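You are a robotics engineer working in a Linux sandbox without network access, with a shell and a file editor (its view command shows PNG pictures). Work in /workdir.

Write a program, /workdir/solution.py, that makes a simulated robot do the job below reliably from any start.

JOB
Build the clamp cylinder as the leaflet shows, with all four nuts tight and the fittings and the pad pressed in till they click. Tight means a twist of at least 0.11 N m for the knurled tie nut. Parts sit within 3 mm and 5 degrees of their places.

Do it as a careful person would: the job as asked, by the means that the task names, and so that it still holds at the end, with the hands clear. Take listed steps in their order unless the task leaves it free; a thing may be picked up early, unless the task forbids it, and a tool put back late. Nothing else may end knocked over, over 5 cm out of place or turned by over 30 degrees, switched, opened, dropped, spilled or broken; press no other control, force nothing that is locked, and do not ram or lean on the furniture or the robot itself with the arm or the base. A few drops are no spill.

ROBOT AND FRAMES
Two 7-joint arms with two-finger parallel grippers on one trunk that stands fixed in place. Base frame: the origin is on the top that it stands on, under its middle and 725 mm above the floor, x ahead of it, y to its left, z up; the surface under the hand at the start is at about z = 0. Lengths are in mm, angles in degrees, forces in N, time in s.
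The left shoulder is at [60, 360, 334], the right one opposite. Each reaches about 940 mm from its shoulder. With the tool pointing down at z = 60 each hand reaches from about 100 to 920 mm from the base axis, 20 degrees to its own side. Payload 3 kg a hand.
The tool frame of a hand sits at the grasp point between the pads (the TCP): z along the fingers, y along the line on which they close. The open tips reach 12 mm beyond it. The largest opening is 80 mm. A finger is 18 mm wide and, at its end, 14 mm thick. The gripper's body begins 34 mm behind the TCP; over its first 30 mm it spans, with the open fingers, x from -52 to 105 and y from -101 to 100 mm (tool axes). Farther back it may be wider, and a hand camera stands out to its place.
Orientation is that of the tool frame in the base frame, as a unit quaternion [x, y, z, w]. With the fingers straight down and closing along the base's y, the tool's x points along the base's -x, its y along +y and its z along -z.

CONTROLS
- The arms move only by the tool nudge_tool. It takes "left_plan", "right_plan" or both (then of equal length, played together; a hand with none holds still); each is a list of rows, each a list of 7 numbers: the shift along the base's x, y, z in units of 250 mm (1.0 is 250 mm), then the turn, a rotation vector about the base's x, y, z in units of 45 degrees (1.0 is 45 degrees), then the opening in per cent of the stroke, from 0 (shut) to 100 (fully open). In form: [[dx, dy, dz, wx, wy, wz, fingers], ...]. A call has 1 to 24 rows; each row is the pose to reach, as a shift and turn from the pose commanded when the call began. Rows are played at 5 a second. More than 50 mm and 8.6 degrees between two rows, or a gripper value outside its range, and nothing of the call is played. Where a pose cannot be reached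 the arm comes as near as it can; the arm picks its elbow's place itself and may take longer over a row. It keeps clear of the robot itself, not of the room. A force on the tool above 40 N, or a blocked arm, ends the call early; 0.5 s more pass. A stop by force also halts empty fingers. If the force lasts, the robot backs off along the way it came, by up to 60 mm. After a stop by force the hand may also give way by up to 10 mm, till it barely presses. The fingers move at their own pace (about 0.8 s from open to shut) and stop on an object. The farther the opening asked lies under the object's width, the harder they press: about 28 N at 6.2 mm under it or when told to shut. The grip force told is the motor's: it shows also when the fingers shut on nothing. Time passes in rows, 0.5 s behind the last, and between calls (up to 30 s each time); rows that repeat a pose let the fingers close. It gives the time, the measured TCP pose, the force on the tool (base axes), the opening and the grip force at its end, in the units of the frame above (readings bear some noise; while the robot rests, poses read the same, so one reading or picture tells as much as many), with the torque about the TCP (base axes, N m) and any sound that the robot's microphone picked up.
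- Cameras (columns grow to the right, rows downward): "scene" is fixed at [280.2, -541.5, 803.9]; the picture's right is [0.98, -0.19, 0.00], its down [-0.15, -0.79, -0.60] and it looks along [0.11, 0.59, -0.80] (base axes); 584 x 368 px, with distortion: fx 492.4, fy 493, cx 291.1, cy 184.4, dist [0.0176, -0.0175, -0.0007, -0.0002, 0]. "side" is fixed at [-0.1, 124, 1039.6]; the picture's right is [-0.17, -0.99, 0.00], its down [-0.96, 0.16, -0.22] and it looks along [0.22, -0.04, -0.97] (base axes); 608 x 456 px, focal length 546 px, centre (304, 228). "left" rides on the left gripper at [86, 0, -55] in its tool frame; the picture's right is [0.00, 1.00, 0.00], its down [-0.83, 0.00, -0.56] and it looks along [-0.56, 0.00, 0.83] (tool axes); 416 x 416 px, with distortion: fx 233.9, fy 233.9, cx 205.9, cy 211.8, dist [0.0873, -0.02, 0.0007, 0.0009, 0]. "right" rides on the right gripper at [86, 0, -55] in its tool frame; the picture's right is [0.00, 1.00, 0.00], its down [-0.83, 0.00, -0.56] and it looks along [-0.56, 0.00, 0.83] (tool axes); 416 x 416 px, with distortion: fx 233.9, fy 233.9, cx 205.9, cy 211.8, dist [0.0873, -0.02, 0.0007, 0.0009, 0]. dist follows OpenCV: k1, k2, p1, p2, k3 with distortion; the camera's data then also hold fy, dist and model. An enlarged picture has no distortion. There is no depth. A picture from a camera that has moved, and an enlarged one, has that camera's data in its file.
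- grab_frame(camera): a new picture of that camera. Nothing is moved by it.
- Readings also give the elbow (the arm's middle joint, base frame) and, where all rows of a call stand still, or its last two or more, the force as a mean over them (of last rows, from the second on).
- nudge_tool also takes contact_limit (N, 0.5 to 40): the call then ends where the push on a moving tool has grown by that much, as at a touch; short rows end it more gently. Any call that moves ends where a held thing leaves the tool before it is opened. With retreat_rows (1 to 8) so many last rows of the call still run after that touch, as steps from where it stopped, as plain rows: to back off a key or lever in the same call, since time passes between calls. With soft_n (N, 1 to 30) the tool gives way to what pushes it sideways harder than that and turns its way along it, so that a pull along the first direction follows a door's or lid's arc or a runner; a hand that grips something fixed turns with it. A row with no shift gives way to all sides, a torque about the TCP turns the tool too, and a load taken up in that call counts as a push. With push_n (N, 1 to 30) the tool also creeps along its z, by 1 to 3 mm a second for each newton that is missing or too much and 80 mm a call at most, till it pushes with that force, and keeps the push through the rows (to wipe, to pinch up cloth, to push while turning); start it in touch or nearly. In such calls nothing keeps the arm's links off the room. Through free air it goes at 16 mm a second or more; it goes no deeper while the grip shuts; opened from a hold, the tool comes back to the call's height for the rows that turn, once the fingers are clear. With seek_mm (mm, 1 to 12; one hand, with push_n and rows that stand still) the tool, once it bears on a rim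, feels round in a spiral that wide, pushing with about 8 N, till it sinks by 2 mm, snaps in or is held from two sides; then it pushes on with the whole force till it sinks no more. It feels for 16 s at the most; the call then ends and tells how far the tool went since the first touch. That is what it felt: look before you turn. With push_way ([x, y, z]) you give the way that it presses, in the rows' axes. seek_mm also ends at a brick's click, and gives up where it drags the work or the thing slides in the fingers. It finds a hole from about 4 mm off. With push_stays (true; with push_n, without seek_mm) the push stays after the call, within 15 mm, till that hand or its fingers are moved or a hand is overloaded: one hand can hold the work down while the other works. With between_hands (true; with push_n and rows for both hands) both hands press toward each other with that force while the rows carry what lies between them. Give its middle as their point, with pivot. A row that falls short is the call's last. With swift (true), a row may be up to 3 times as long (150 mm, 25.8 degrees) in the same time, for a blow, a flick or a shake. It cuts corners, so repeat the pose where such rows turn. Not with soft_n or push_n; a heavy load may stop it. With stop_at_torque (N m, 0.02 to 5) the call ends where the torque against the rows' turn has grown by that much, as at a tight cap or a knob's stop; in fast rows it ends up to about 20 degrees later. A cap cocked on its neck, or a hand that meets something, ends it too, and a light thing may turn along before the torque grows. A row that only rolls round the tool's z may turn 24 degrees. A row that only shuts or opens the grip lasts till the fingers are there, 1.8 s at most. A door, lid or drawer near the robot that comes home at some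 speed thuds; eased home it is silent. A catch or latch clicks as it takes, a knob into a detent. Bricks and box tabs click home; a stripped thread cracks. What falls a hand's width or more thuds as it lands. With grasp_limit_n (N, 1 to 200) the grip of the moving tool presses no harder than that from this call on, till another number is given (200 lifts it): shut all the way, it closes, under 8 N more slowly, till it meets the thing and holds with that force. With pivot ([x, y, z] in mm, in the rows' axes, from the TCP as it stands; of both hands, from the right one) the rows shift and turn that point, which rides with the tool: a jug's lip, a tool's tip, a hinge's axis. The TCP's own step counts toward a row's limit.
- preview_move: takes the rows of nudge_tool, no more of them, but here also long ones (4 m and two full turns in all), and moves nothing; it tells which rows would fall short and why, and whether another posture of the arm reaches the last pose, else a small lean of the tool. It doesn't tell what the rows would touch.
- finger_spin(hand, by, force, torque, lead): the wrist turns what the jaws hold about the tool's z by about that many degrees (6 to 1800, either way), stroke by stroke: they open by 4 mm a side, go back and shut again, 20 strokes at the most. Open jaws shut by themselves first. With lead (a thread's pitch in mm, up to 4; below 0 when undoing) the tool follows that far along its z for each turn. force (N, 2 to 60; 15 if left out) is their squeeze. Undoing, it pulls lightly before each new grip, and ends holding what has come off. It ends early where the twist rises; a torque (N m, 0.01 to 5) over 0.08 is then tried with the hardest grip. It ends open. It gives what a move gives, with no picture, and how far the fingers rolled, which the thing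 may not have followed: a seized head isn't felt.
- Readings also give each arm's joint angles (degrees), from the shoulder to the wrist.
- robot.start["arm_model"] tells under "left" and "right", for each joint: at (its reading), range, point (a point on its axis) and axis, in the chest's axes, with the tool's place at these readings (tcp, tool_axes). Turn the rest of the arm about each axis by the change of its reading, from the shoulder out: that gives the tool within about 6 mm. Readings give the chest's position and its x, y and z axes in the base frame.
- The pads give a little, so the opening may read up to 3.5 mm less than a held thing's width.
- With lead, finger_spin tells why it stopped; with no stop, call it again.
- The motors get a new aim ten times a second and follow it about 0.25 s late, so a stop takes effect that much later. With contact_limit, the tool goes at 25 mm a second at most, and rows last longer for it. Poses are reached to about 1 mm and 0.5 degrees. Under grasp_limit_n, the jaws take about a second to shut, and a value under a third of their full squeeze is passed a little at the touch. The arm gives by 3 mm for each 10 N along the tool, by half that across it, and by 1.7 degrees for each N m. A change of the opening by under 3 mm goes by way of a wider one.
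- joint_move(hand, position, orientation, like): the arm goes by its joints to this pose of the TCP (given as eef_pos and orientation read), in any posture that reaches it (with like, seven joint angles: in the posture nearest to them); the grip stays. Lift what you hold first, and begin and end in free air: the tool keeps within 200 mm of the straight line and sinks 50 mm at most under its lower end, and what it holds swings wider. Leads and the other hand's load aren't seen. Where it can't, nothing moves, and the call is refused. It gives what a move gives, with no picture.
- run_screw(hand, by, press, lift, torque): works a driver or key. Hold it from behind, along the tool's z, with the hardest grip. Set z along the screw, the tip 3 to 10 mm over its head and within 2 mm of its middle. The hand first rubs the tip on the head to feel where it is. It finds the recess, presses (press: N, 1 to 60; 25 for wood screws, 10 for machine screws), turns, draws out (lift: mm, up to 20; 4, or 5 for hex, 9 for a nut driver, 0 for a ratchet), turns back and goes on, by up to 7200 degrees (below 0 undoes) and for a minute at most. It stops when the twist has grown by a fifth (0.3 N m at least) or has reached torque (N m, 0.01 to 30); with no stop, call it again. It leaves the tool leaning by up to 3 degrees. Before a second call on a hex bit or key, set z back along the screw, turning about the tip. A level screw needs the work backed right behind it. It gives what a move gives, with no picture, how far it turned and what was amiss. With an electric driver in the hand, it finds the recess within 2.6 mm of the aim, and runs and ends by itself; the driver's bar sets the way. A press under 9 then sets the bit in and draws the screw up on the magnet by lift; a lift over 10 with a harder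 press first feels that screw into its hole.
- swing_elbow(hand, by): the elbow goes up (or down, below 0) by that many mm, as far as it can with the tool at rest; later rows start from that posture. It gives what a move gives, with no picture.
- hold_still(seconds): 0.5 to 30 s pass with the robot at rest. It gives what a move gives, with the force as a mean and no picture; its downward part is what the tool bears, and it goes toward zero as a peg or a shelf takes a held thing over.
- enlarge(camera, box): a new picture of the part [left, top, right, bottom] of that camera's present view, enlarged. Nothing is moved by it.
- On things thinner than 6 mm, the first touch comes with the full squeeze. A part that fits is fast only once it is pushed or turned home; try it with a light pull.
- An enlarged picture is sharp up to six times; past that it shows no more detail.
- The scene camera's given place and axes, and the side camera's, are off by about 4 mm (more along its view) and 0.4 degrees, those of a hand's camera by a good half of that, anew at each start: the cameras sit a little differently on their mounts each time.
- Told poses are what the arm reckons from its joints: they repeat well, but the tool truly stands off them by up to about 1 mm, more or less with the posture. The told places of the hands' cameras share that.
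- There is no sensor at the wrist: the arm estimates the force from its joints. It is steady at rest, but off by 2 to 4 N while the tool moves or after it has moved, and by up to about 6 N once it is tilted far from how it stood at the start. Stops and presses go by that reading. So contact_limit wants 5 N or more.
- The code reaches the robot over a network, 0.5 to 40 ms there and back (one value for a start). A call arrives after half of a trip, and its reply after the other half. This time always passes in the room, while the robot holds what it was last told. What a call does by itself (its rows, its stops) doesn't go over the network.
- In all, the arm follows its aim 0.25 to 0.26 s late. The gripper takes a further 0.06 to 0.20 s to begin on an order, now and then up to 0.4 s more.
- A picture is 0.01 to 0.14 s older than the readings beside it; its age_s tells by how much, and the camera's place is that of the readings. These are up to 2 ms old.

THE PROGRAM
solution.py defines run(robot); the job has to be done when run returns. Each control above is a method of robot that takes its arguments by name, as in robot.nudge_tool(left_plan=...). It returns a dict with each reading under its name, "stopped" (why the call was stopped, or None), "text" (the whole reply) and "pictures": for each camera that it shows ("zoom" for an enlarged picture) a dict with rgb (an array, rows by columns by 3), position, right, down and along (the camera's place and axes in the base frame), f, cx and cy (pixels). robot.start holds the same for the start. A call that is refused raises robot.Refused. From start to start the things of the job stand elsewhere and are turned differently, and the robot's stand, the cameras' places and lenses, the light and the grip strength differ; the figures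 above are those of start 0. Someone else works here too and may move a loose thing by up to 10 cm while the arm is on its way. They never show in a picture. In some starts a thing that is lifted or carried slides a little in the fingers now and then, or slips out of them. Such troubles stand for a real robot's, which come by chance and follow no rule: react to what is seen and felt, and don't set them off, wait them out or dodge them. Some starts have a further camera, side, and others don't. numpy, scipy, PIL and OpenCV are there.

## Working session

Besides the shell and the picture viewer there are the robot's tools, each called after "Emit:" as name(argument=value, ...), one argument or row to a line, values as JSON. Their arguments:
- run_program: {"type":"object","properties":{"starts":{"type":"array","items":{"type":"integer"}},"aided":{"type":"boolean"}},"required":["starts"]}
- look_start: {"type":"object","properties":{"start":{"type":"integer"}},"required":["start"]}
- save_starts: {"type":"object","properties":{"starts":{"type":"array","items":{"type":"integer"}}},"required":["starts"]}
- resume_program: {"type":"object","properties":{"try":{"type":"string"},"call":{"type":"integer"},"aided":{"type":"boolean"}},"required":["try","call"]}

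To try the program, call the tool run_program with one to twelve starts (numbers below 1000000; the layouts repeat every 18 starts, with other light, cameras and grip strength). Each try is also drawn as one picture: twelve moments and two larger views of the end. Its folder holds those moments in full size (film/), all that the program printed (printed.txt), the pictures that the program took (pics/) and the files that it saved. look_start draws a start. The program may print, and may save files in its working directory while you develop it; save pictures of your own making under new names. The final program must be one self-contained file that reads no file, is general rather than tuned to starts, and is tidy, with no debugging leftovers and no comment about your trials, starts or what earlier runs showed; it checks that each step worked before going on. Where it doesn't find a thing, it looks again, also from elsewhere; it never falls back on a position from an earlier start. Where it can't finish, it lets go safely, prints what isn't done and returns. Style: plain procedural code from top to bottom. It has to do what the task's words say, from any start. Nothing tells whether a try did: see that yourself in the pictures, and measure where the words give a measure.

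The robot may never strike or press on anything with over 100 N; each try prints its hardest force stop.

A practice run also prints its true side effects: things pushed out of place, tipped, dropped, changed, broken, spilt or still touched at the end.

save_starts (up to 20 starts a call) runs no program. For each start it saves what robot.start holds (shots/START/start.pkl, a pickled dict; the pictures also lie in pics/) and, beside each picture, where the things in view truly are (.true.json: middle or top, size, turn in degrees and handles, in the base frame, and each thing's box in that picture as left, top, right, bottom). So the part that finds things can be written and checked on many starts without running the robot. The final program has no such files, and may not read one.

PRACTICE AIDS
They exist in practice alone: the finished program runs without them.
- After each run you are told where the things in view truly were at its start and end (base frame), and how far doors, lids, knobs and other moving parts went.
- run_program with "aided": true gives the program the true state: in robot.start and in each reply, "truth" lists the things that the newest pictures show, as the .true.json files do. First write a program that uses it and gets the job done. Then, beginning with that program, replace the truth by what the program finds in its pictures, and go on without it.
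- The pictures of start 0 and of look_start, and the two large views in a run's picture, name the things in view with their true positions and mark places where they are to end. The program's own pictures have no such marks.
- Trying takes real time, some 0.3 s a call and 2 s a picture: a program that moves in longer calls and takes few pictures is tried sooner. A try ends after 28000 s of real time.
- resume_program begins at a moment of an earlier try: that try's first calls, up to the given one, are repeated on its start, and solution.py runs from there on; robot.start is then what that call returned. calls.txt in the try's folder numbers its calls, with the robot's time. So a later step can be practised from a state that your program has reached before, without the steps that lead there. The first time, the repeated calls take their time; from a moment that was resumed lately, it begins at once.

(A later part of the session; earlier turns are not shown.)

```bash
cd /workdir && sed -n 1,520p solution.py
```

```text
"""Builds the clamp cylinder as its leaflet shows.

Lengths are in mm, angles in degrees, forces in N. A pose is a 4 x 4 matrix in the base frame.
Parts are found by fitting their outlines to pictures of the hand cameras.
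"""
import contextlib
import itertools

import cv2
import numpy as np
from scipy.spatial.distance import cdist
from scipy.spatial.transform import Rotation


class Setback(Exception):
    """Something went amiss, and the step can be begun again."""


class NotDone(Exception):
    """A step that cannot be finished."""


# ---------------------------------------------------------------- poses

def shift(x=0.0, y=0.0, z=0.0):
    pose = np.eye(4)
    pose[:3, 3] = x, y, z
    return pose


def turn(x=0.0, y=0.0, z=0.0):
    pose = np.eye(4)
    pose[:3, :3] = cv2.Rodrigues(np.radians([x, y, z]))[0]
    return pose


def inverse(pose):
    return np.linalg.inv(pose)


def apply(pose, points):
    return np.asarray(points) @ pose[:3, :3].T + pose[:3, 3]


def displaced(pose, step):
    """The pose shifted by step[:3] and turned about its own origin by step[3:]."""
    result = turn(*step[3:]) @ pose
    result[:3, 3] = pose[:3, 3] + step[:3]
    return result


def step_between(start, end):
    spin = Rotation.from_matrix(end[:3, :3] @ start[:3, :3].T).as_rotvec(degrees=True)
    return np.r_[end[:3, 3] - start[:3, 3], spin]


def length(vector):
    return np.linalg.norm(vector, axis=-1)


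def wrapped(angle):
    return (angle + 180) % 360 - 180


def heading(pose):
    """Turn about the vertical, of a part or of the tool, taken from its y axis."""
    return np.degrees(np.arctan2(-pose[0, 1], pose[1, 1]))


def lean(pose):
    return np.degrees(np.arccos(np.clip(pose[2, 2], -1, 1)))


def pointing_down(yaw=0.0, tilt=0.0):
    """Tool orientation; a tilt above 0 raises the camera's side of the hand."""
    return turn(z=yaw) @ turn(y=180 + tilt)


# ---------------------------------------------------------------- shapes

def cylinder(radius, low, high, colour, bore=0.0, bevel=0.6, at=(0, 0)):
    return {"round": True, "middle": np.array([*at, (low + high) / 2]), "colour": colour,
            "half": np.array([radius, radius, (high - low) / 2]), "bore": bore, "bevel": bevel,
            "holes": [(0, 0, bore)] if bore else []}


def block(xs, ys, zs, colour, bevel=0.0, holes=()):
    spans = np.array([xs, ys, zs], float)
    middle = spans.mean(axis=1)
    return {"round": False, "middle": middle, "colour": colour, "bevel": bevel,
            "half": abs(spans[:, 1] - spans[:, 0]) / 2,
            "holes": [(x - middle[0], y - middle[1], r) for x, y, r in holes]}


def fitting(colour):
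    return [cylinder(7.45, 22, 31, colour, bore=2.9), cylinder(7.4, 10, 22, "metal", bevel=0.1),
            cylinder(3.9, 0, 10, "yellow")]


TIE_RODS = [(21, 21), (-21, -21), (21, -21), (-21, 21)]
PORT = 50.0
PAD_SOCKET = 6.3
SHAPES = {
    "foot": [block((-70, 70), (-45, 45), (0, 12), "blue", 1.0),
             block((-62, -29), (-12, 12), (12, 30), "metal", 0.6, [(-PORT, 0, 4.5)]),
             block((-29, 29), (-29, 29), (12, 30), "metal", 1.2),
             cylinder(19.3, 30, 40, "metal", bevel=1.2)]
            + [cylinder(2.85, 30, 119, "metal", bevel=1.0, at=rod) for rod in TIE_RODS],
    "gasket": [cylinder(24.5, 0, 4, "red", bore=20.5)],
    "barrel": [cylinder(22.9, 0, 60, "metal", bore=20.1)],
    "piston": [cylinder(19.4, 0, 15, "yellow", bevel=1.0), cylinder(5.8, 15, 100, "metal", bevel=1.2)],
    "buffer ring": [cylinder(13.95, 0, 10, "yellow", bore=6.35)],
    "head": [block((-29, 29), (-29, 29), (4, 19.8), "metal", 0.6,
                   [(0, 0, 9.65)] + [(*rod, 3.75) for rod in TIE_RODS]),
             block((29, 62), (-12, 12), (4, 19.8), "metal", 0.6, [(PORT, 0, 4.5)]),
             cylinder(19.3, 0, 4, "metal", bore=9.65)],
    "bush": [cylinder(12.4, 12, 22, "yellow", bore=6.4), cylinder(8.9, 0, 12, "yellow", bore=6.4)],
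    "nut": [cylinder(7.7, 0, 14, "black", bore=3.2, bevel=0.9)],
    "red fitting": fitting("red"),
    "blue fitting": fitting("cyan"),
    "pad": [cylinder(12.95, 0, 18, "black", bevel=1.4)],
    "fitting block": [block((-70, 70), (-22, 22), (0, 20), "wood", 0.6)],
    "gasket rest": [block((-30, 30), (-30, 30), (0, 2), "metal", 0.3)]
                   + [block((side * 20, side * 26), (-12, 12), (2, 12), "metal", 0.8) for side in (-1, 1)],
    "leaflet": [block((0, 322), (-212, 212), (-160, 0), "paper")],
}
RINGS = ("gasket", "barrel", "buffer ring", "nut")
HAND_BODY = [block((-22, 22), (-101, 101), (-105, -34), "metal"), block((-52, -22), (-16, 16), (-80, -40), "metal"),
             block((-28, 28), (-90, 90), (-160, -105), "metal"), cylinder(47, -275, -105, "metal"),
             block((73, 108), (-22, 22), (-83, -50), "black"), block((22, 90), (-12, 12), (-102, -70), "black")]
POST = [cylinder(51, 0, 48, "black"), cylinder(44, 48, 90, "black"), block((-115, 79), (-26, 26), (0, 112), "black"),
        cylinder(20, 112, 800, "black")]
ARM_BASE = [block((-155, 38), (-97, 97), (0, 20), "paper"), cylinder(86, 0, 60, "paper", at=(-8, 0)),
            cylinder(76, 60, 110, "paper", at=(-5, 0)), cylinder(63, 110, 400, "paper")]
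BASE_GUARD = [cylinder(101, 0, 136, "paper"), cylinder(87, 136, 400, "paper")]
POST_GUARD = [cylinder(50, 0, 800, "black")]
FARTHEST = 735.0
WALL = [block((FARTHEST, FARTHEST + 200), (-900, 900), (0, 1000), "paper")]


def finger_shape(width):
    """Both fingers in the tool frame, as a staircase of blocks."""
    steps = [(9, -1.5, 14.5, -5, 12), (10, 8, 19, -13, -5), (10.5, 12, 29, -22, -13), (11, 10, 34, -34, -22)]
    return [block((-x, x), (side * (width / 2 + inner), side * (width / 2 + outer)), (back, front), "black", 2.0)
            for x, inner, outer, back, front in steps for side in (-1, 1)]


def moved(shape, by):
    return [dict(solid, middle=solid["middle"] + by) for solid in shape]


def corners(shape):
    signs = np.array(list(itertools.product((-1, 1), repeat=3)))
    return np.vstack([solid["middle"] + signs * solid["half"] for solid in shape])


def height_of(kind):
    return corners(SHAPES[kind])[:, 2].max()


def end_for_end(kind):
    return shift(z=height_of(kind)) @ turn(y=180)


def distance_to(shape, pose, points):
    """Signed distance from points to a shape at a pose."""
    local = (points - pose[:3, 3]) @ pose[:3, :3]
    nearest = np.full(local.shape[:-1], np.inf)
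    for solid in shape:
        x, y, z = (abs(local[..., i] - solid["middle"][i]) for i in range(3))
        if solid["round"]:
            r = np.sqrt(x * x + y * y)
            gaps = [np.maximum(r - solid["half"][0], solid["bore"] - r if solid["bore"] else -np.inf)]
        else:
            gaps = [x - solid["half"][0], y - solid["half"][1]]
        gaps = np.array(gaps + [z - solid["half"][2]])
        outside = np.sqrt((np.maximum(gaps, 0) ** 2).sum(axis=0))
        nearest = np.minimum(nearest, outside + np.minimum(gaps.max(axis=0), 0))
    return nearest


def line(start, end, spacing):
    """Edge samples: rows of a point and the edge's direction there."""
    start, way = np.asarray(start, float), np.subtract(end, start)
    count = max(2, int(length(way) / spacing))
    share = (np.arange(count)[:, None] + 0.5) / count
    return np.hstack([start + share * way, np.tile(way / length(way), (count, 1))])


def circle(x, y, z, radius, spacing):
    angle = np.linspace(0, 2 * np.pi, max(10, int(6.3 * radius / spacing)), endpoint=False)
    cos, sin = np.cos(angle), np.sin(angle)
    return np.stack([x + radius * cos, y + radius * sin, z + 0 * cos, -sin, cos, 0 * cos], axis=1)


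def placed(pose, edges):
    return np.hstack([apply(pose, edges[:, :3]), edges[:, 3:] @ pose[:3, :3].T])


def solid_edges(solid, eye, spacing):
    """The rims, edges and side outlines of a solid, as seen from eye."""
    x, y, z = solid["half"] - solid["bevel"] / 2
    eye = eye - solid["middle"]
    edges = [circle(hx, hy, np.copysign(z, eye[2]), r, spacing / 1.5) for hx, hy, r in solid["holes"]]
    if solid["round"]:
        radius = solid["half"][0]
        edges += [circle(0, 0, level, x, spacing) for level in (-z, z)]
        if length(eye[:2]) > 1.5 * radius:
            spread = np.arccos(radius / length(eye[:2]))
            for angle in np.arctan2(eye[1], eye[0]) + np.array([-spread, spread]):
                at = radius * np.cos(angle), radius * np.sin(angle)
                slant = max(length(eye[:2]) / length(eye), 0.2)
                edges.append(line((*at, -z), (*at, z), spacing / slant))
    else:
        for a, b in itertools.product((-1, 1), repeat=2):
            edges += [line((-x, a * y, b * z), (x, a * y, b * z), spacing),
                      line((a * x, -y, b * z), (a * x, y, b * z), spacing),
                      line((a * x, b * y, -z), (a * x, b * y, z), 1.5 * spacing)]
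    return np.vstack(edges) + np.r_[solid["middle"], 0, 0, 0]


def rim_points(shape, spacing):
    return np.vstack([solid_edges(solid, solid["middle"], spacing) for solid in shape])[:, :3]


def on_table(kind, slant):
    """A part's pose when it is slanted from upright and just touches the table. The head keeps its lug up."""
    pose = turn(y=-slant if kind == "head" else slant)
    return shift(z=0.3 * (slant > 0) - (slant > 0) * apply(pose, rim_points(SHAPES[kind], 2))[:, 2].min()) @ pose


def resting_poses(kind):
    """The ways in which a part can rest on the table, upright first."""
    slants = {"foot": [], "fitting block": [], "gasket": [], "piston": [99.1], "bush": [74, 90, 180], "pad": [90]}
    return [on_table(kind, slant) for slant in [0] + slants.get(kind, [90] if kind in RINGS else [90, 180])]


def in_sight(points, eye, covers):
    """Which points no cover, a pair of shape and pose, hides from eye."""
    rays = eye - points
    far = length(rays)[:, None]
    reach = np.r_[1.0, 2.0, 3.2, 4.5, 6.0, np.arange(8.0, far.max() - 30, max(3.0, far.max() / 80))]
    samples = points[:, None] + (np.minimum(reach, far - 30) / far)[..., None] * rays[:, None]
    seen = np.ones(len(points), bool)
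    for shape, pose in covers:
        depth = distance_to(shape, pose, samples[seen])
        seen[seen] = (depth > np.where(reach < 7, -0.65, 0.0)).all(axis=1)
    return seen


def outline(shape, pose, eye, covers=()):
    """Samples of the edges of a shape that show from eye, in the base frame."""
    spacing = np.clip(max(solid["half"][0] for solid in shape) / 12, 0.9, 3.0)
    edges = placed(pose, np.vstack([solid_edges(solid, apply(inverse(pose), eye), spacing) for solid in shape]))
    return edges[in_sight(edges[:, :3], eye, [(shape, pose), *covers])]


# ---------------------------------------------------------------- the robot

HANDS = ("left", "right")
OPEN = 80.0
STRAIGHT_ELBOW = 32.0
CAMERA = shift(85.9, 0, -54.35) @ turn(y=-34.17) @ turn(z=90)


def ask(cell, control, **arguments):
    try:
        return getattr(cell["robot"], control)(**arguments)
    except cell["robot"].Refused as refusal:
        raise Setback(f"the robot refused {control}: {refusal}") from refusal


def call(cell, control, **arguments):
    """Runs a control that moves the robot and keeps its readings."""
    reading = cell["reading"] = ask(cell, control, **arguments)
    cell["heard"] += " " + str(reading.get("heard") or "")
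    return reading


def tool_pose(cell, hand):
    pose = shift(*cell["reading"][hand + "_eef_pos"])
    pose[:3, :3] = Rotation.from_quat(cell["reading"][hand + "_orientation"]).as_matrix()
    return pose


def width(cell, hand):
    return cell["reading"][hand + "_width"]


def twist(cell, hand):
    return cell["reading"][hand + "_moment"][2]


def joints(cell, hand):
    return np.array(cell["reading"][hand + "_joint angles"])


def row(step, opening):
    step = np.r_[step, 0, 0, 0][:6]
    return [float(v) for v in (*step[:3] / 250, *step[3:] / 45, np.clip(100 * opening / OPEN, 0, 100))]


def play(cell, hand, steps, **options):
    """One call through steps that all count from the present pose; the grip stays."""
    rows = [row(step, cell["opening"][hand]) for step in steps]
    return call(cell, "nudge_tool", **{hand + "_plan": rows}, **options)


def nudge(cell, hand, step, pace=20.0, rest=0, **options):
    """A straight move by step, at most pace mm a row, with rest still rows after it."""
    step = np.r_[step, 0, 0, 0][:6]
    count = int(np.clip(np.ceil(max(length(step[:3]) / pace, length(step[3:]) / 7)), 1, 24 - rest))
    return play(cell, hand, [step * min(i + 1, count) / count for i in range(count + rest)], **options)


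def set_fingers(cell, hand, opening, rows=1, **options):
    cell["opening"][hand] = opening
    return play(cell, hand, [np.zeros(3)] * rows, **options)


def read_arm(start, hand):
    """The arm's joint axes and its tool pose at the start, in the base frame."""
    model = {key: np.array(value, float) for key, value in start["arm_model"][hand].items()}
    chest = shift(*start["chest position"])
    chest[:3, :3] = np.transpose(start["chest axes"])
    tool = shift(*model["tcp"])
    tool[:3, :3] = model["tool_axes"].T
    return {"at": model["at"], "range": model["range"], "point": apply(chest, model["point"]),
            "axis": model["axis"] @ chest[:3, :3].T / length(model["axis"])[:, None], "tool": chest @ tool}


def arm_at(arm, postures):
    """Tool poses, joint points and joint axes for rows of seven joint angles."""
    chain = np.tile(np.eye(4), (len(postures), 1, 1))
    points, axes = [], []
    for point, axis, angles in zip(arm["point"], arm["axis"], (postures - arm["at"]).T):
        points.append(chain[:, :3, :3] @ point + chain[:, :3, 3])
        axes.append(chain[:, :3, :3] @ axis)
        joint = np.tile(np.eye(4), (len(postures), 1, 1))
        joint[:, :3, :3] = Rotation.from_rotvec(angles[:, None] * axis, degrees=True).as_matrix()
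        joint[:, :3, 3] = point - joint[:, :3, :3] @ point
        chain = chain @ joint
    return chain @ arm["tool"], np.stack(points, axis=1), np.stack(axes, axis=1)


def postures_for(arm, tools):
    """Joint angles with the elbow upright for tool poses, and how many degrees each keeps from its limits."""
    tools = np.asarray(tools)
    away = tools[:, :2, 3] - 207 * tools[:, :2, 2] - arm["point"][0, :2]
    bearing = np.degrees(np.arctan2(away[:, 1], away[:, 0]))
    yaw = np.degrees(np.arctan2(-tools[:, 0, 1], tools[:, 1, 1]))
    sense = np.sign(arm["axis"][0, 2])
    postures = np.tile([0.0, 10, 0, 125, 0, 45, 0], (len(tools), 1))
    postures[:, 0], postures[:, 6] = sense * bearing, sense * (bearing - yaw)
    for _ in range(16):
        reached, points, axes = arm_at(arm, postures)
        spin = Rotation.from_matrix(tools[:, :3, :3] @ reached[:, :3, :3].transpose(0, 2, 1)).as_rotvec()
        error = np.hstack([tools[:, :3, 3] - reached[:, :3, 3], 300 * spin])
        slopes = np.concatenate([np.cross(axes, reached[:, None, :3, 3] - points), 300 * axes], axis=2)
        slopes[:, 2] = 0
        change = np.linalg.solve(slopes @ slopes.transpose(0, 2, 1) + 200 * np.eye(7), slopes @ error[..., None])[..., 0]
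        postures += np.degrees(change / np.maximum(1, 2.5 * abs(change).max(axis=1, keepdims=True)))
    middle = arm["range"].mean(axis=1)
    postures = middle + wrapped(postures - middle)
    spare = np.minimum(postures - arm["range"][:, 0], arm["range"][:, 1] - postures).min(axis=1)
    spare = np.minimum(spare, postures[:, 3] - STRAIGHT_ELBOW)
    return postures, np.where(length(error) < 1, spare, -90.0)


# ---------------------------------------------------------------- pictures

def camera_pose(picture):
    pose = shift(*picture["position"])
    axes = np.array([picture["right"], picture["down"], picture["along"]]).T
    pose[:3, :3] = Rotation.from_matrix(axes).as_matrix()
    return pose


def take_view(cell, hand, box):
    """An enlarged picture of a hand's camera with its geometry, and what of the hand and its load covers it."""
    picture = ask(cell, "enlarge", camera=hand, box=[int(round(v)) for v in box])["pictures"]["zoom"]
    tool = camera_pose(picture) @ inverse(CAMERA)
    held = cell["held"][hand]
    return {"rgb": picture["rgb"].astype(np.float32), "f": picture["f"], "tool": tool,
            "centre": np.array([picture["cx"], picture["cy"]]) - 0.5, "camera": tool @ cell["mount"][hand],
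            "hand": [(finger_shape(width(cell, hand)) + HAND_BODY[:1], tool)],
            "load": [(SHAPES[held["kind"]], tool @ held["pose"])] if held else [],
            "table": cell["table colour"].get(hand)}


def whole_view(cell, hand, tool):
    """The hand camera's geometry at a tool pose, without a picture."""
    lens = cell["lens"][hand]
    return {"camera": tool @ cell["mount"][hand], "f": lens["f"], "rgb": lens["rgb"],
            "centre": np.array([lens["cx"], lens["cy"]])}


def look_at(cell, hand, points, margin):
    """A picture enlarged so that it shows these points with a margin round them."""
    whole = whole_view(cell, hand, tool_pose(cell, hand))
    size = np.array(whole["rgb"].shape[1::-1])
    around = np.reshape(points, (-1, 1, 3)) + margin * np.vstack([np.eye(3), -np.eye(3)])
    pixels = np.clip(project(whole, around.reshape(-1, 3)), 0, size)
    half = np.clip(np.ptp(pixels, axis=0).max() / 2, size.min() / 12, size.min() / 2)
    middle = np.clip((pixels.min(axis=0) + pixels.max(axis=0)) / 2, half, size - half)
    return take_view(cell, hand, [*middle - half, *middle + half])


def eye_of(view):
    return view["camera"][:3, 3]


def project(view, points):
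    local = (points - eye_of(view)) @ view["camera"][:3, :3]
    return view["centre"] + view["f"] * local[..., :2] / np.maximum(local[..., 2:], 1.0)


def on_level(view, pixels, height):
    """Where the rays through pixels meet a level plane."""
    flat = (np.asarray(pixels) - view["centre"]) / view["f"]
    rays = flat @ view["camera"][:3, :2].T + view["camera"][:3, 2]
    return eye_of(view) + rays * (height - eye_of(view)[2]) / np.minimum(rays[..., 2:], -0.05)


def pixels_per_mm(view, point):
    return view["f"] / max((point - eye_of(view)) @ view["camera"][:3, 2], 20.0)


def in_frame(view, pixels, margin=2):
    return ((pixels > margin) & (pixels < np.array(view["rgb"].shape[1::-1]) - 1 - margin)).all(axis=-1)


def sample(image, pixels):
    """Image values at a two-dimensional array of pixel places."""
    return cv2.remap(image, pixels.astype(np.float32), None, cv2.INTER_LINEAR, borderMode=cv2.BORDER_REPLICATE)


def blurred(view, blur):
    key = "blurred", round(blur, 1)
    if key not in view:
        view[key] = cv2.GaussianBlur(view["rgb"], (0, 0), key[1])
    return view[key]


# ---------------------------------------------------------------- fitting outlines

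ON_TABLE = (20, 20, 0, 0, 0, 20)


def edge_pixels(view, edges):
    """Where edge samples lie in the picture, and the direction across each."""
    pixels = project(view, edges[:, :3])
    along = project(view, edges[:, :3] + 0.01 * edges[:, 3:]) - pixels
    return pixels, along[:, ::-1] * [1, -1] / (length(along)[:, None] + 1e-12)


def edge_strength(view, pixels, across, blur):
    """From 0 to 1: how clearly an edge of the expected direction runs through each pixel."""
    image = blurred(view, blur)

    def change(way):
        return length(sample(image, pixels + blur * way) - sample(image, pixels - blur * way))

    excess = np.maximum(change(across) - 2 * change(across[..., ::-1] * [1, -1]) - 1.0, 0)
    return excess / (excess + 6.0) * in_frame(view, pixels)


def slide_to_edges(view, edges, reach, axes=np.eye(3)[:2]):
    """The shift along two axes, within reach, that lays the edges best on those of the picture, and its score."""
    edges = edges[::max(1, len(edges) // 120)]
    scale = pixels_per_mm(view, edges[:, :3].mean(axis=0))
    across = edge_pixels(view, edges)[1]
    pitch = max(reach / 10, 1 / scale)
    ticks = np.arange(-np.ceil(reach / pitch), np.ceil(reach / pitch) + 1) * pitch
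    shifts = np.array(list(itertools.product(ticks, ticks))) @ axes
    pixels = project(view, edges[:, :3] + shifts[:, None])
    scores = edge_strength(view, pixels, across, max(1.0, round(1.4 * pitch * scale) / 2)).mean(axis=1)
    return shifts[scores.argmax()], scores.max()


def nearest_edges(view, edges, window):
    """For each edge sample: pixels across to the clearest edge nearby, and a weight."""
    pixels, across = edge_pixels(view, edges)
    ticks = np.arange(-window - 1, window + 1.01, 0.25)
    profile = sample(blurred(view, 1.0), pixels[:, None] + ticks[:, None] * across[:, None])
    slope, ticks = length(profile[:, 8:] - profile[:, :-8]), ticks[4:-4]
    best = (slope * np.exp(-0.5 * (ticks / window) ** 2)).argmax(axis=1)
    near = np.clip(best[:, None] + np.arange(-6, 7), 0, len(ticks) - 1)
    peak = np.take_along_axis(slope, near, axis=1)
    top = peak.max(axis=1)
    mass = np.maximum(peak - 0.7 * top[:, None], 1e-9)
    usable = in_frame(view, pixels) & (best > 0) & (best < len(ticks) - 1)
    return (mass * ticks[near]).sum(axis=1) / mass.sum(axis=1), usable * np.clip((top - 4) / 25, 0, 1)


def settle_on_edges(seen, pose, freedom, windows=(6, 4, 3, 2, 2)):
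    """Moves a pose till its edges lie on those of the pictures.

    seen holds pairs of a view and edge samples that ride with the pose; freedom tells how far
    the pose may be off along and about the base axes.
    """
    freedom = np.diag(freedom) if np.ndim(freedom) == 1 else freedom
    origin, total = pose[:3, 3], np.zeros(6)
    for window in windows:
        normal, pull = np.eye(6), -total
        step = freedom @ total
        spin = turn(*step[3:])[:3, :3]
        for view, edges in seen:
            if len(edges) == 0:
                continue
            arms = (edges[:, :3] - origin) @ spin.T
            edges = np.hstack([origin + step[:3] + arms, edges[:, 3:] @ spin.T])
            miss, weight = nearest_edges(view, edges, window)
            pixels, across = edge_pixels(view, edges)
            motions = list(np.eye(3)) + [np.radians(np.cross(axis, arms)) for axis in np.eye(3)]
            slopes = np.array([((project(view, edges[:, :3] + 0.01 * motion) - pixels) * across).sum(axis=1)
                               for motion in motions]).T @ freedom * 100
            weight = 0.3 * weight / (1 + (2 * miss / window) ** 2) ** 2
            normal, pull = normal + (slopes.T * weight) @ slopes, pull + slopes.T @ (weight * miss)
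        total = total + np.linalg.solve(normal, pull)
```

```bash
cd /workdir && sed -n 520,1000p solution.py
```

```text
        total = total + np.linalg.solve(normal, pull)
    return displaced(pose, freedom @ total)


def edge_lengths(view, edges):
    """How many mm of line in the picture each edge sample stands for."""
    places = project(view, edges[:, :3]) / pixels_per_mm(view, edges[0, :3])
    return 1 / np.maximum((4 - cdist(places, places)) / 16, 0).sum(axis=1)


def support(view, edges):
    """From 0 to 1: how well the picture bears these edges out."""
    if len(edges) < 8:
        return 0.0
    (pixels, across), lengths = edge_pixels(view, edges), edge_lengths(view, edges)
    strength = edge_strength(view, pixels[None], across, max(1.0, 0.2 * pixels_per_mm(view, edges[0, :3])))[0]
    return float(strength @ lengths / max(in_frame(view, pixels) @ lengths, 0.7 * lengths.sum()))


def fit_shape(view, shape, pose, reach, freedom=ON_TABLE, covers=(), axes=np.eye(3)[:2]):
    """The pose near a guess at which a shape fits the picture, and the support for it."""
    edges = outline(shape, pose, eye_of(view), covers)
    if len(edges) < 8:
        return pose, 0.0
    if reach:
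        pose = shift(*slide_to_edges(view, edges, reach, axes)[0]) @ pose
        edges = outline(shape, pose, eye_of(view), covers)
    wide = np.clip(0.8 * pixels_per_mm(view, pose[:3, 3]), 3, 8)
    for windows in ((wide, wide, wide, 0.7 * wide), (0.7 * wide, 0.6 * wide, 0.5 * wide, 0.5 * wide)):
        pose = settle_on_edges([(view, edges)], pose, freedom, windows)
        edges = outline(shape, pose, eye_of(view), covers)
    return pose, support(view, edges)


def fit_in_views(views, shape, pose, freedom, covers=()):
    """The pose, very near a guess, that suits several pictures at once."""
    seen = [(view, outline(shape, pose, eye_of(view), [*view["hand"], *view["load"], *covers])) for view in views]
    return settle_on_edges(seen, pose, freedom, (8, 8, 6, 4, 3, 3))


def pad_edges(side, opening):
    """The clearest edges of one finger's pad, in the tool frame."""
    ends = [((9, 0, 10.55), (9, 7.5, 10.55)), ((9, 9.5, 9), (9, 9.45, -4)), ((9, 14.37, 8), (9, 14.37, -3)),
            ((-9, 0.5, -4.45), (-9, 7.5, -4.45)), ((8, 8.6, -4.45), (-8, 8.6, -4.45))]
    return np.vstack([line(*[(x, side * (opening / 2 + y), z) for x, y, z in pair], 0.6) for pair in ends])


def calibrate_camera(cell, hand):
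    """Finds how the camera sits on the hand from where it sees the open fingers."""
    pads = [pad_edges(side, width(cell, hand)) for side in (-1, 1)]
    views = [dict(look_at(cell, hand, apply(tool_pose(cell, hand), edges[:, :3]), 9), camera=CAMERA)
             for edges in pads]
    slides = [slide_to_edges(view, edges, 8, CAMERA[:3, :2].T)[0] for view, edges in zip(views, pads)]
    apart = 2 * pads[1][:, 1].mean()
    first = np.mean(slides, axis=0)
    ray = np.vstack(pads)[:, :3].mean(axis=0) + first - CAMERA[:3, 3]
    first += ray * (apart / (apart + slides[1][1] - slides[0][1]) - 1)
    seen = [(view, edges + np.r_[first, 0, 0, 0]) for view, edges in zip(views, pads)]
    seeming = settle_on_edges(seen, shift(*first), (3, 3, 3, 0.2, 0, 0.2), (8, 8, 6, 4, 3, 3))
    mount = inverse(seeming) @ CAMERA
    if min(support(dict(view, camera=mount), edges) for view, edges in zip(views, pads)) > 0.2:
        cell["mount"][hand] = mount


# ---------------------------------------------------------------- finding things

WELL_SEEN, CLEARLY_SEEN = 0.42, 0.52
STANDS = ("foot", "fitting block", "gasket rest")
LEAFLET_SLOPE = turn(y=-55.6)
ROUND_GASKET = [cylinder(26, 12, 17.5, "red", bore=19)]  # the band on the rest where the gasket's own edges show


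def colour_mask(view, colour):
    """The pixels of one colour, judged against the table's. Metal shows by its edges alone."""
    tone = np.log((blurred(view, 0.8) + 4) / (view["table"] + 4))
    red, yellow, light = tone[..., 0] - tone[..., 1], tone[..., 1] - tone[..., 2], tone.mean(axis=2)
    plain = (abs(red) < 0.2) & (abs(yellow + 0.05) < 0.27)
    if colour == "metal":
        light = cv2.GaussianBlur(light, (0, 0), max(0.7, view["f"] / 700))
        contrast = cv2.morphologyEx(light, cv2.MORPH_GRADIENT, np.ones((3 + 2 * int(view["f"] / 600),) * 2))
        return plain & (contrast > 0.11)
    return {"red": (red > 0.28) & (yellow < 0.1),
            "cyan": red < -0.33,
            "blue": yellow < -0.28,
            "yellow": yellow > 0.24,
            "wood": (red > 0.07) & (yellow > 0.05) & (yellow < 0.4),
            "black": plain & (light < np.median(light) - 0.42)}[colour]


def patches(view, colour):
    """Patches of a colour: the middle in pixels, its place at half a part's height and its radius."""
    mask = colour_mask(view, colour).astype(np.uint8)
    mask = cv2.morphologyEx(mask, cv2.MORPH_CLOSE, np.ones((5, 5) if colour in ("metal", "blue") else (3, 3)))
    found = []
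    for contour in cv2.findContours(mask, cv2.RETR_LIST, cv2.CHAIN_APPROX_NONE)[0]:
        pixel, radius = cv2.minEnclosingCircle(contour)
        spot = on_level(view, pixel, 12)
        radius = (radius + 0.5) / pixels_per_mm(view, spot)
        if cv2.contourArea(contour, oriented=True) < -4 and 3.5 < radius < 130:
            found.append((np.array(pixel), spot, radius))
    return sorted(found, key=lambda patch: -patch[2])


def kinds_like(colour, radius):
    """The parts that can show as a patch of this colour and size."""
    return [kind for kind, shape in SHAPES.items() if shape[0]["colour"] == colour and kind != "gasket rest"
            and 0.5 * shape[0]["half"].max() < radius < 1.5 * length(np.ptp(corners(shape), axis=0)) / 2 + 5]


def has_its_colour(view, kind, pose):
    """Whether a part's first solid, as far as the part itself leaves it in sight, shows in its own colour."""
    solid = SHAPES[kind][0]
    grid = np.array(list(itertools.product(np.linspace(-0.9, 0.9, 7), repeat=3)))
    points = apply(pose, solid["middle"] + grid * solid["half"])
    points = points[distance_to([solid], pose, points) < 0]
    shown = in_sight(points, eye_of(view), [(SHAPES[kind][1:], pose), *view["hand"]])
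    if solid["colour"] == "metal" or shown.mean() < 0.2:
        return True
    share = sample(colour_mask(view, solid["colour"]).astype(np.float32), project(view, points[shown])[None]).mean()
    return share > (0.5 if solid["colour"] == "black" else 0.2)


def spun(pose, about, angle):
    return shift(*about) @ turn(z=angle) @ shift(*-about) @ pose


def search_pose(view, shape, guesses, reach, covers):
    """Guesses, each slid to where it fits best, with their scores, the best first."""
    slid = []
    for pose in guesses:
        edges = outline(shape, pose, eye_of(view), covers)
        step, score = slide_to_edges(view, edges, reach) if len(edges) > 8 else (np.zeros(3), 0)
        slid.append((shift(*step) @ pose, score))
    return sorted(slid, key=lambda pair: -pair[1])


def fit_resting(view, shape, resting, pixel, covers):
    """The best pose and its support for a shape that rests in a given way with its first solid near a pixel."""
    middle = shape[0]["middle"]
    spot = on_level(view, pixel, apply(resting, middle)[2])
    pose = shift(*spot - apply(resting, middle)) @ resting
    reach = 22 if shape[0]["colour"] == "metal" else 5 + shape[0]["half"].max() / 4
    if shape[0]["round"] and abs(resting[2, 2]) > 0.9:
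        guesses = search_pose(view, shape, [pose], reach, covers)
    else:
        guesses = search_pose(view, shape, [spun(pose, spot, a) for a in range(0, 360, 15)], reach, covers)[:2]
        guesses += [(spun(pose, apply(pose, middle), 180), score) for pose, score in guesses]
        for step in (5, 1.7):
            guesses = [search_pose(view, shape, [spun(pose, apply(pose, middle), a) for a in (-step, 0, step)],
                                   reach * step / 10, covers)[0] for pose, _ in guesses]
    return max((fit_shape(view, shape, pose, 3, covers=covers) for pose, _ in guesses), key=lambda pair: pair[1])


def evidence(view, shape, pose, borne_out, covers):
    """Grows with the length of the edges that a fit explains, so that fuller explanations win."""
    return (borne_out - 0.3) * edge_lengths(view, outline(shape, pose, eye_of(view), covers)).sum()


def pad_way_round(view, pose):
    """The pad's pose with its socket toward the camera if the picture shows a socket, else away from it."""
    toward, away = sorted((pose, pose @ end_for_end("pad")), key=lambda pose: length(eye_of(view) - pose[:3, 3]))
    return toward if support(view, placed(toward, circle(0, 0, 0.7, PAD_SOCKET, 1))) > 0.09 else away


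def levels_under(cell, view, pixel):
    """The heights of the known surfaces on which a part that shows at a pixel may lie."""
    tops = [(solid["middle"][2] + solid["half"][2], solid, thing["pose"]) for thing in cell["things"]
            if thing["kind"] in STANDS for solid in shape_of(cell, thing["kind"]) if not solid["round"]]
    levels = set()
    for top, solid, pose in sorted(tops, key=lambda entry: -entry[0]):
        beyond = (abs(apply(inverse(pose), on_level(view, pixel, top + 7)) - solid["middle"]) - solid["half"])[:2].max()
        if beyond < 4:
            levels.add(top)
        if beyond < -4:
            return levels
    return levels | {0}


def recognise(cell, view, kinds, pixel, levels):
    """The thing of one of these kinds that shows at a pixel, or None."""
    covers, fits = view["hand"] + view["load"], []
    firm = surroundings(cell, *[thing for thing in cell["things"] if thing["support"] < CLEARLY_SEEN])
    for on_side, kind, level in itertools.product((False, True), kinds, levels):
        shape = shape_of(cell, kind)
        needed = WELL_SEEN + 0.12 * (on_side and shape[0]["colour"] in ("metal", "black"))
        if on_side and any(thing["support"] > 0.66 and lean(thing["pose"]) < 45 for _, thing in fits):
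            break
        for resting in resting_poses(kind):
            if (abs(resting[2, 2]) < 0.9) == on_side:
                pose, borne_out = fit_resting(view, shape, shift(z=level) @ resting, pixel, covers)
                if borne_out > needed and has_its_colour(view, kind, pose):
                    if borne_out > 0.7 or kind in STANDS or gaps(shape, [pose], firm)[0] > -3:
                        thing = {"kind": kind, "pose": pose, "support": borne_out}
                        fits.append((evidence(view, shape, pose, borne_out, covers), thing))
    return max(fits, key=lambda fit: fit[0])[1] if fits else None


def right_way_round(cell, view, kind, pose):
    """Of the poses that a kind's first block cannot tell apart, the one that suits the blocks beside or on it best."""
    shape, covers = shape_of(cell, kind), view["hand"] + view["load"]
    marks, square = shape[1:2], shape[0]["half"][0] == shape[0]["half"][1]
    if kind == "gasket rest":
        marks, covers = shape[1:], covers + [(ROUND_GASKET, pose)]
    return max((pose @ turn(z=angle) for angle in range(0, 360, 90 if square else 180)),
               key=lambda pose: support(view, outline(marks, pose, eye_of(view), [(shape, pose), *covers])))


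def check_heading(cell, hand, thing):
    """Takes a picture that shows on which side the head has its lug, or the foot its port."""
    if thing["kind"] in ("head", "foot") and abs(thing["pose"][2, 2]) > 0.9:
        view = look_at(cell, hand, thing["pose"][:3, 3] + [0, 0, 20], 80)
        thing["pose"] = right_way_round(cell, view, thing["kind"], thing["pose"])


def find_rest(cell, view, pixel):
    """Looks for the gasket's rest under the gasket that shows at a pixel, and tells whether it is there."""
    kind = "gasket rest"
    spot = shift(*on_level(view, pixel, height_of(kind) + 2)[:2])
    covers = view["hand"] + [(ROUND_GASKET, spot)]
    pose = search_pose(view, SHAPES[kind], [spot @ turn(z=angle) for angle in range(0, 90, 3)], 8, covers)[0][0]
    pose, borne_out = fit_shape(view, SHAPES[kind], right_way_round(cell, view, kind, pose), 2, covers=covers)
    if borne_out > max([0.8 * WELL_SEEN] + [old["support"] - 0.15 for old in things_of(cell, kind)]):
        note(cell, {"kind": kind, "pose": right_way_round(cell, view, kind, pose), "support": borne_out})
    return any(length((rest["pose"] - spot)[:2, 3]) < 10 for rest in things_of(cell, kind))


def find_leaflet(view):
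    """The leaflet as a thing, from its blue panel and the lines between its panels."""
    lines = [line((x, -205, 0), (x, 205, 0), 8) for x in (0, 94, 179)]
    lines += [line((8, y, 0), (240, y, 0), 8) for y in (-208, -102, 0, 102, 208)]
    lines, panel = np.vstack(lines), apply(LEAFLET_SLOPE, [42, -153, 0])
    ground = [(42 + x, -153 + y, 0) for x in (-17, 17) for y in (-33, 33)]
    blue = colour_mask(view, "blue").astype(np.float32)
    best = {"kind": "leaflet", "pose": None, "support": 0.0}
    for pixel, _, radius in patches(view, "blue"):
        for yaw in range(-30, 31, 2) if 35 < radius < 85 else ():
            pose = shift(*on_level(view, pixel, panel[2])) @ turn(z=yaw) @ shift(*-panel) @ LEAFLET_SLOPE
            edges = placed(pose, lines)
            edges = edges[in_frame(view, project(view, edges[:, :3]))]
            if len(edges) > len(lines) / 2:
                step, score = slide_to_edges(view, edges, 20)
                pose = shift(*step) @ pose
                if score > best["support"] and sample(blue, project(view, apply(pose, ground))[None]).min() > 0.4:
                    best.update(pose=pose, support=score)
    return best


def things_of(cell, kind):
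    """The listed things of a kind, those that stand and are well seen first."""
    things = [thing for thing in cell["things"] if thing["kind"] == kind]
    return sorted(things, key=lambda thing: -thing["support"] - 0.3 * abs(thing["pose"][2, 2]))


def loose_count(cell, kind):
    """How many things of a kind are neither built in nor in a hand."""
    used = sum(part["kind"] == kind for part in [*cell["built"], *cell["held"].values()] if part)
    return (len(TIE_RODS) if kind == "nut" else 1) - used


def is_missing(cell, kind):
    return len(things_of(cell, kind)) < loose_count(cell, kind)


def forget(cell, thing):
    cell["things"] = [other for other in cell["things"] if other is not thing]
    cell["last seen"][thing["kind"]] = thing["pose"][:3, 3]


def note(cell, thing):
    """Lists a thing. Of the large ones only the newest is kept, and nothing that would lie inside it."""
    if thing["kind"] in ("leaflet", *STANDS):
        cell["things"] = [other for other in cell["things"] if other["kind"] != thing["kind"]
                          and distance_to(SHAPES[thing["kind"]], thing["pose"], other["pose"][:3, 3] + [0, 0, 5]) > -4]
    for kind, spot in cell["mistaken"]:
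        thing["support"] -= 0.1 * (kind == thing["kind"] and length(spot - thing["pose"][:3, 3]) < 25)
    cell["things"] = cell["things"] + [thing]


def shape_of(cell, kind):
    """A kind's shape; that of the foot takes in the parts built onto it."""
    built = cell["built"] if kind == "foot" else []
    return SHAPES[kind] + [solid for part in built for solid in moved(SHAPES[part["kind"]], part["at"])]


def surroundings(cell, *left_out):
    """Pairs of shape and pose for all that stands on or by the table, the robot's post first."""
    bases = [(ARM_BASE, shift(*arm["point"][0, :2])) for arm in cell["arm"].values()]
    things = [thing for thing in cell["things"] if all(thing is not other for other in left_out)]
    return [(POST, shift()), (WALL, shift())] + bases + [(shape_of(cell, thing["kind"]), thing["pose"]) for thing in things]


def accounted_for(cell, view, spot, colour, on_stands):
    """Whether the ray to a patch meets the hand or something known. With on_stands, these count by their colour only."""
    stands = [thing for thing in cell["things"] if on_stands and thing["kind"] in STANDS]
    known = [([solid for solid in shape_of(cell, thing["kind"]) if solid["colour"] == colour], thing["pose"])
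             for thing in stands] + view["hand"] + view["load"] + surroundings(cell, *stands)
    ray = spot + np.linspace(-0.03, 0.9, 200)[:, None] * (eye_of(view) - spot)
    return any(distance_to([dict(solid, bore=0) for solid in shape], pose, ray).min() < 4 for shape, pose in known)


def still_there(cell, view, thing):
    """False if the picture shows the thing's place well, but not the thing."""
    shape, pose = shape_of(cell, thing["kind"]), thing["pose"]
    covers = view["hand"] + view["load"] + view["other arm"] + surroundings(cell, thing)
    edges = outline(shape, pose, eye_of(view))
    points = edges[::len(edges) // 40 + 1, :3]
    if not in_frame(view, project(view, points)).all() or in_sight(points, eye_of(view), covers).mean() < 0.9:
        return True
    coloured, score = has_its_colour(view, thing["kind"], pose), slide_to_edges(view, edges, 4)[1]
    if shape[0]["colour"] != "metal" and shape[0]["half"][0] < 20:
        return score > (0.15 if coloured else 0.5)
    return score > 0.27


def examine(cell, hand, spot, kinds):
    """Takes a closer look at a patch and lists what it finds there."""
    size = max(length(corners(SHAPES[kind]) - SHAPES[kind][0]["middle"]).max() for kind in kinds)
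    view = look_at(cell, hand, spot, 14 + 1.1 * size)
    pixel = project(view, spot)
    on_rest = "gasket" in kinds and find_rest(cell, view, pixel)
    thing = recognise(cell, view, kinds, pixel, [height_of("gasket rest")] if on_rest else levels_under(cell, view, pixel))
    if thing:
        if thing["kind"] == "pad":
            thing["pose"] = pad_way_round(view, thing["pose"])
        check_heading(cell, hand, thing)
        note(cell, thing)


def scan(cell, hand, near=None, wanted=None):
    """Brings the list of things up to date with what a hand's camera sees, or with that near one spot.

    A wanted kind is looked for on top of other things too.
    """
    whole = take_view(cell, hand, [0, 0, *cell["lens"][hand]["rgb"].shape[1::-1]])
    whole["other arm"] = arm_obstacles(cell, other_hand(hand), joints(cell, other_hand(hand)))
    if whole["table"] is None:
        whole["table"] = cell["table colour"][hand] = np.median(whole["rgb"][:240].reshape(-1, 3), axis=0)
    if near is None:
        leaflet = find_leaflet(whole)
        if leaflet["support"] > max([0.36] + [old["support"] - 0.05 for old in things_of(cell, "leaflet")]):
            note(cell, leaflet)

    def matters(spot):
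        within = length(spot[:2] - eye_of(whole)[:2]) < 1.5 * eye_of(whole)[2] and 0 < spot[0] < FARTHEST - 20
        return within and (near is None or length(spot[:2] - near[:2]) < 140)

    for thing in cell["things"]:
        if thing["kind"] not in ("leaflet", "gasket rest") and matters(thing["pose"][:3, 3]):
            if not still_there(cell, whole, thing):
                forget(cell, thing)
    for colour in ("blue", "wood", "red", "cyan", "yellow", "metal", "black"):
        for pixel, spot, radius in patches(whole, colour):
            kinds = [kind for kind in kinds_like(colour, radius) if loose_count(cell, kind)]
            if kinds and matters(spot):
                if not accounted_for(cell, whole, spot, colour, False):
                    examine(cell, hand, spot, kinds)
                elif wanted in kinds and not accounted_for(cell, whole, spot, colour, True):
                    examine(cell, hand, spot, [wanted])


# ---------------------------------------------------------------- keeping clear

AMPLE = 30.0


def hand_shape(opening):
    return finger_shape(opening) + HAND_BODY


def other_hand(hand):
    return HANDS[hand == "left"]


def gaps(shape, poses, others):
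    """For each pose of a shape, how far it keeps from other shapes, up to AMPLE."""
    poses = np.asarray(poses)
    points = rim_points(shape, 9) @ poses[:, :3, :3].transpose(0, 2, 1) + poses[:, None, :3, 3]
    low, high = points.min(axis=1) - AMPLE, points.max(axis=1) + AMPLE
    nearest = np.full(len(poses), AMPLE)
    for other, at in others:
        box = apply(at, corners(other))
        near = ((low < box.max(axis=0)) & (high > box.min(axis=0))).all(axis=1) & (nearest > -3)
        if near.any():
            nearest[near] = np.minimum(nearest[near], distance_to(other, at, points[near]).min(axis=1))
            theirs = apply(at, rim_points(other, max(6, np.ptp(box, axis=0).max() / 25)))
            local = (theirs - poses[near, None, :3, 3]) @ poses[near, :3, :3]
            nearest[near] = np.minimum(nearest[near], distance_to(shape, shift(), local).min(axis=1))
    return nearest


def lowest(shape, poses):
    """For each pose of a shape, its height over the table."""
    poses = np.asarray(poses)
    return (poses[:, 2, :3] @ rim_points(shape, 3).T).min(axis=1) + poses[:, 2, 3]


def arm_balls(arm, postures):
    """Middles and radii of balls that cover an arm; the first three are at its shoulder."""
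    _, points, axes = arm_at(arm, np.asarray(postures))
    shoulder, elbow, wrist = points[:, 1], points[:, 3], points[:, 5]
    inward = -np.sign(arm["point"][0, 1]) * axes[:, 5]
    middles = [shoulder - 70 * axes[:, 1], shoulder + 70 * axes[:, 1], (shoulder + elbow) / 2, elbow,
               (elbow + wrist) / 2 + 35 * inward, wrist, wrist + 78 * inward]
    return np.stack(middles, axis=1), np.array([62, 62, 75, 100, 80, 60, 56])


def arm_obstacles(cell, hand, posture):
    """An arm and its hand as shapes that the other must keep clear of."""
    arm = cell["arm"][hand]
    middles, radii = arm_balls(arm, [posture])
    links = [([cylinder(radius, -radius, radius, "paper")], shift(*middle)) for middle, radius in zip(middles[0], radii)]
    return links + [(hand_shape(OPEN), arm_at(arm, posture[None])[0][0])]


def guarded_zones(cell):
    """The room round its post and its arms' bases that the robot does not let a hand into."""
    return [(POST_GUARD, shift())] + [(BASE_GUARD, shift(*arm["point"][0, :2])) for arm in cell["arm"].values()]


def room_for_arm(cell, hand, postures, others):
    middles, radii = arm_balls(cell["arm"][hand], postures)
    return np.min([(distance_to(shape, at, middles) - radii)[:, 3:].min(axis=1) for shape, at in others], axis=0)


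# ---------------------------------------------------------------- travelling

CRUISING_HEIGHTS = (70, 120, 160, 200, 250, 310, 370, 430)
ARRIVED = 7.0
PARKED = np.array([35.0, -34, -66, 136, -34, 64, 5])


def at_height(pose, height):
    return shift(z=max(0.0, height - pose[2, 3])) @ pose


def straight(start, end, pace):
    """Poses from start, left out, to end."""
    step = step_between(start, end)
    count = int(np.ceil(max(length(step[:3]) / pace, length(step[3:]) / 7.5) - 0.02))
    return [displaced(start, step * (i + 1) / count) for i in range(count)]


def beeline(arm, start, end):
    """Poses on a straight way from start to end, or None if the arm cannot follow it."""
    poses = straight(start, end, 42)
    postures, spare = postures_for(arm, [start] + poses)
    smooth = abs(np.diff(postures, axis=0)).max(initial=0) < 25
    return poses if smooth and spare.min() >= min(spare[0], 1) else None


def sweep(arm, start, end):
    """Poses from start to end along which all joints turn evenly, or None if either is out of reach."""
    (first, last), spare = postures_for(arm, [start, end])
    for count in range(1, 90) if spare[0] > -20 and spare[1] > 0 else ():
        share = np.linspace(0, 1, count + 1)
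        poses = arm_at(arm, first + share[:, None] * (last - first))[0]
        poses[:, 2, 3] = start[2, 3] + share * (end[2, 3] - start[2, 3])
        steps = np.array([step_between(*pair) for pair in zip(poses, poses[1:])])
        if length(steps[:, :3]).max() < 42 and length(steps[:, 3:]).max() < 8:
            return [*poses[1:-1], end]
    return None


def ways(arm, start, goal, heights):
    """Ways that the arm can take: up, across and down, the low and direct ones first."""
    midway = shift(370, 100 * np.sign(arm["point"][0, 1])) @ pointing_down()
    for detour, height, across in itertools.product((0, 1, 2), heights, (beeline, sweep)):
        stops = [at_height(pose, height if detour < 2 else 0) for pose in (start, goal)]
        stops[1:1] = [at_height(midway, height)] * (detour > 0)
        legs = [across(arm, *pair) for pair in zip(stops, stops[1:])]
        if all(leg is not None for leg in legs):
            yield straight(start, stops[0], 25) + sum(legs, []) + straight(stops[-1], goal, 30)


def route(cell, hand, goal):
    """The first way to a goal that leaves the hand and its load enough room, else the roomiest free one, else None."""
    start, held = tool_pose(cell, hand), cell["held"][hand]
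    others = surroundings(cell) + arm_obstacles(cell, other_hand(hand), joints(cell, other_hand(hand)))
    shape = hand_shape(max(cell["opening"][hand], width(cell, hand)))

    def room(poses):
```

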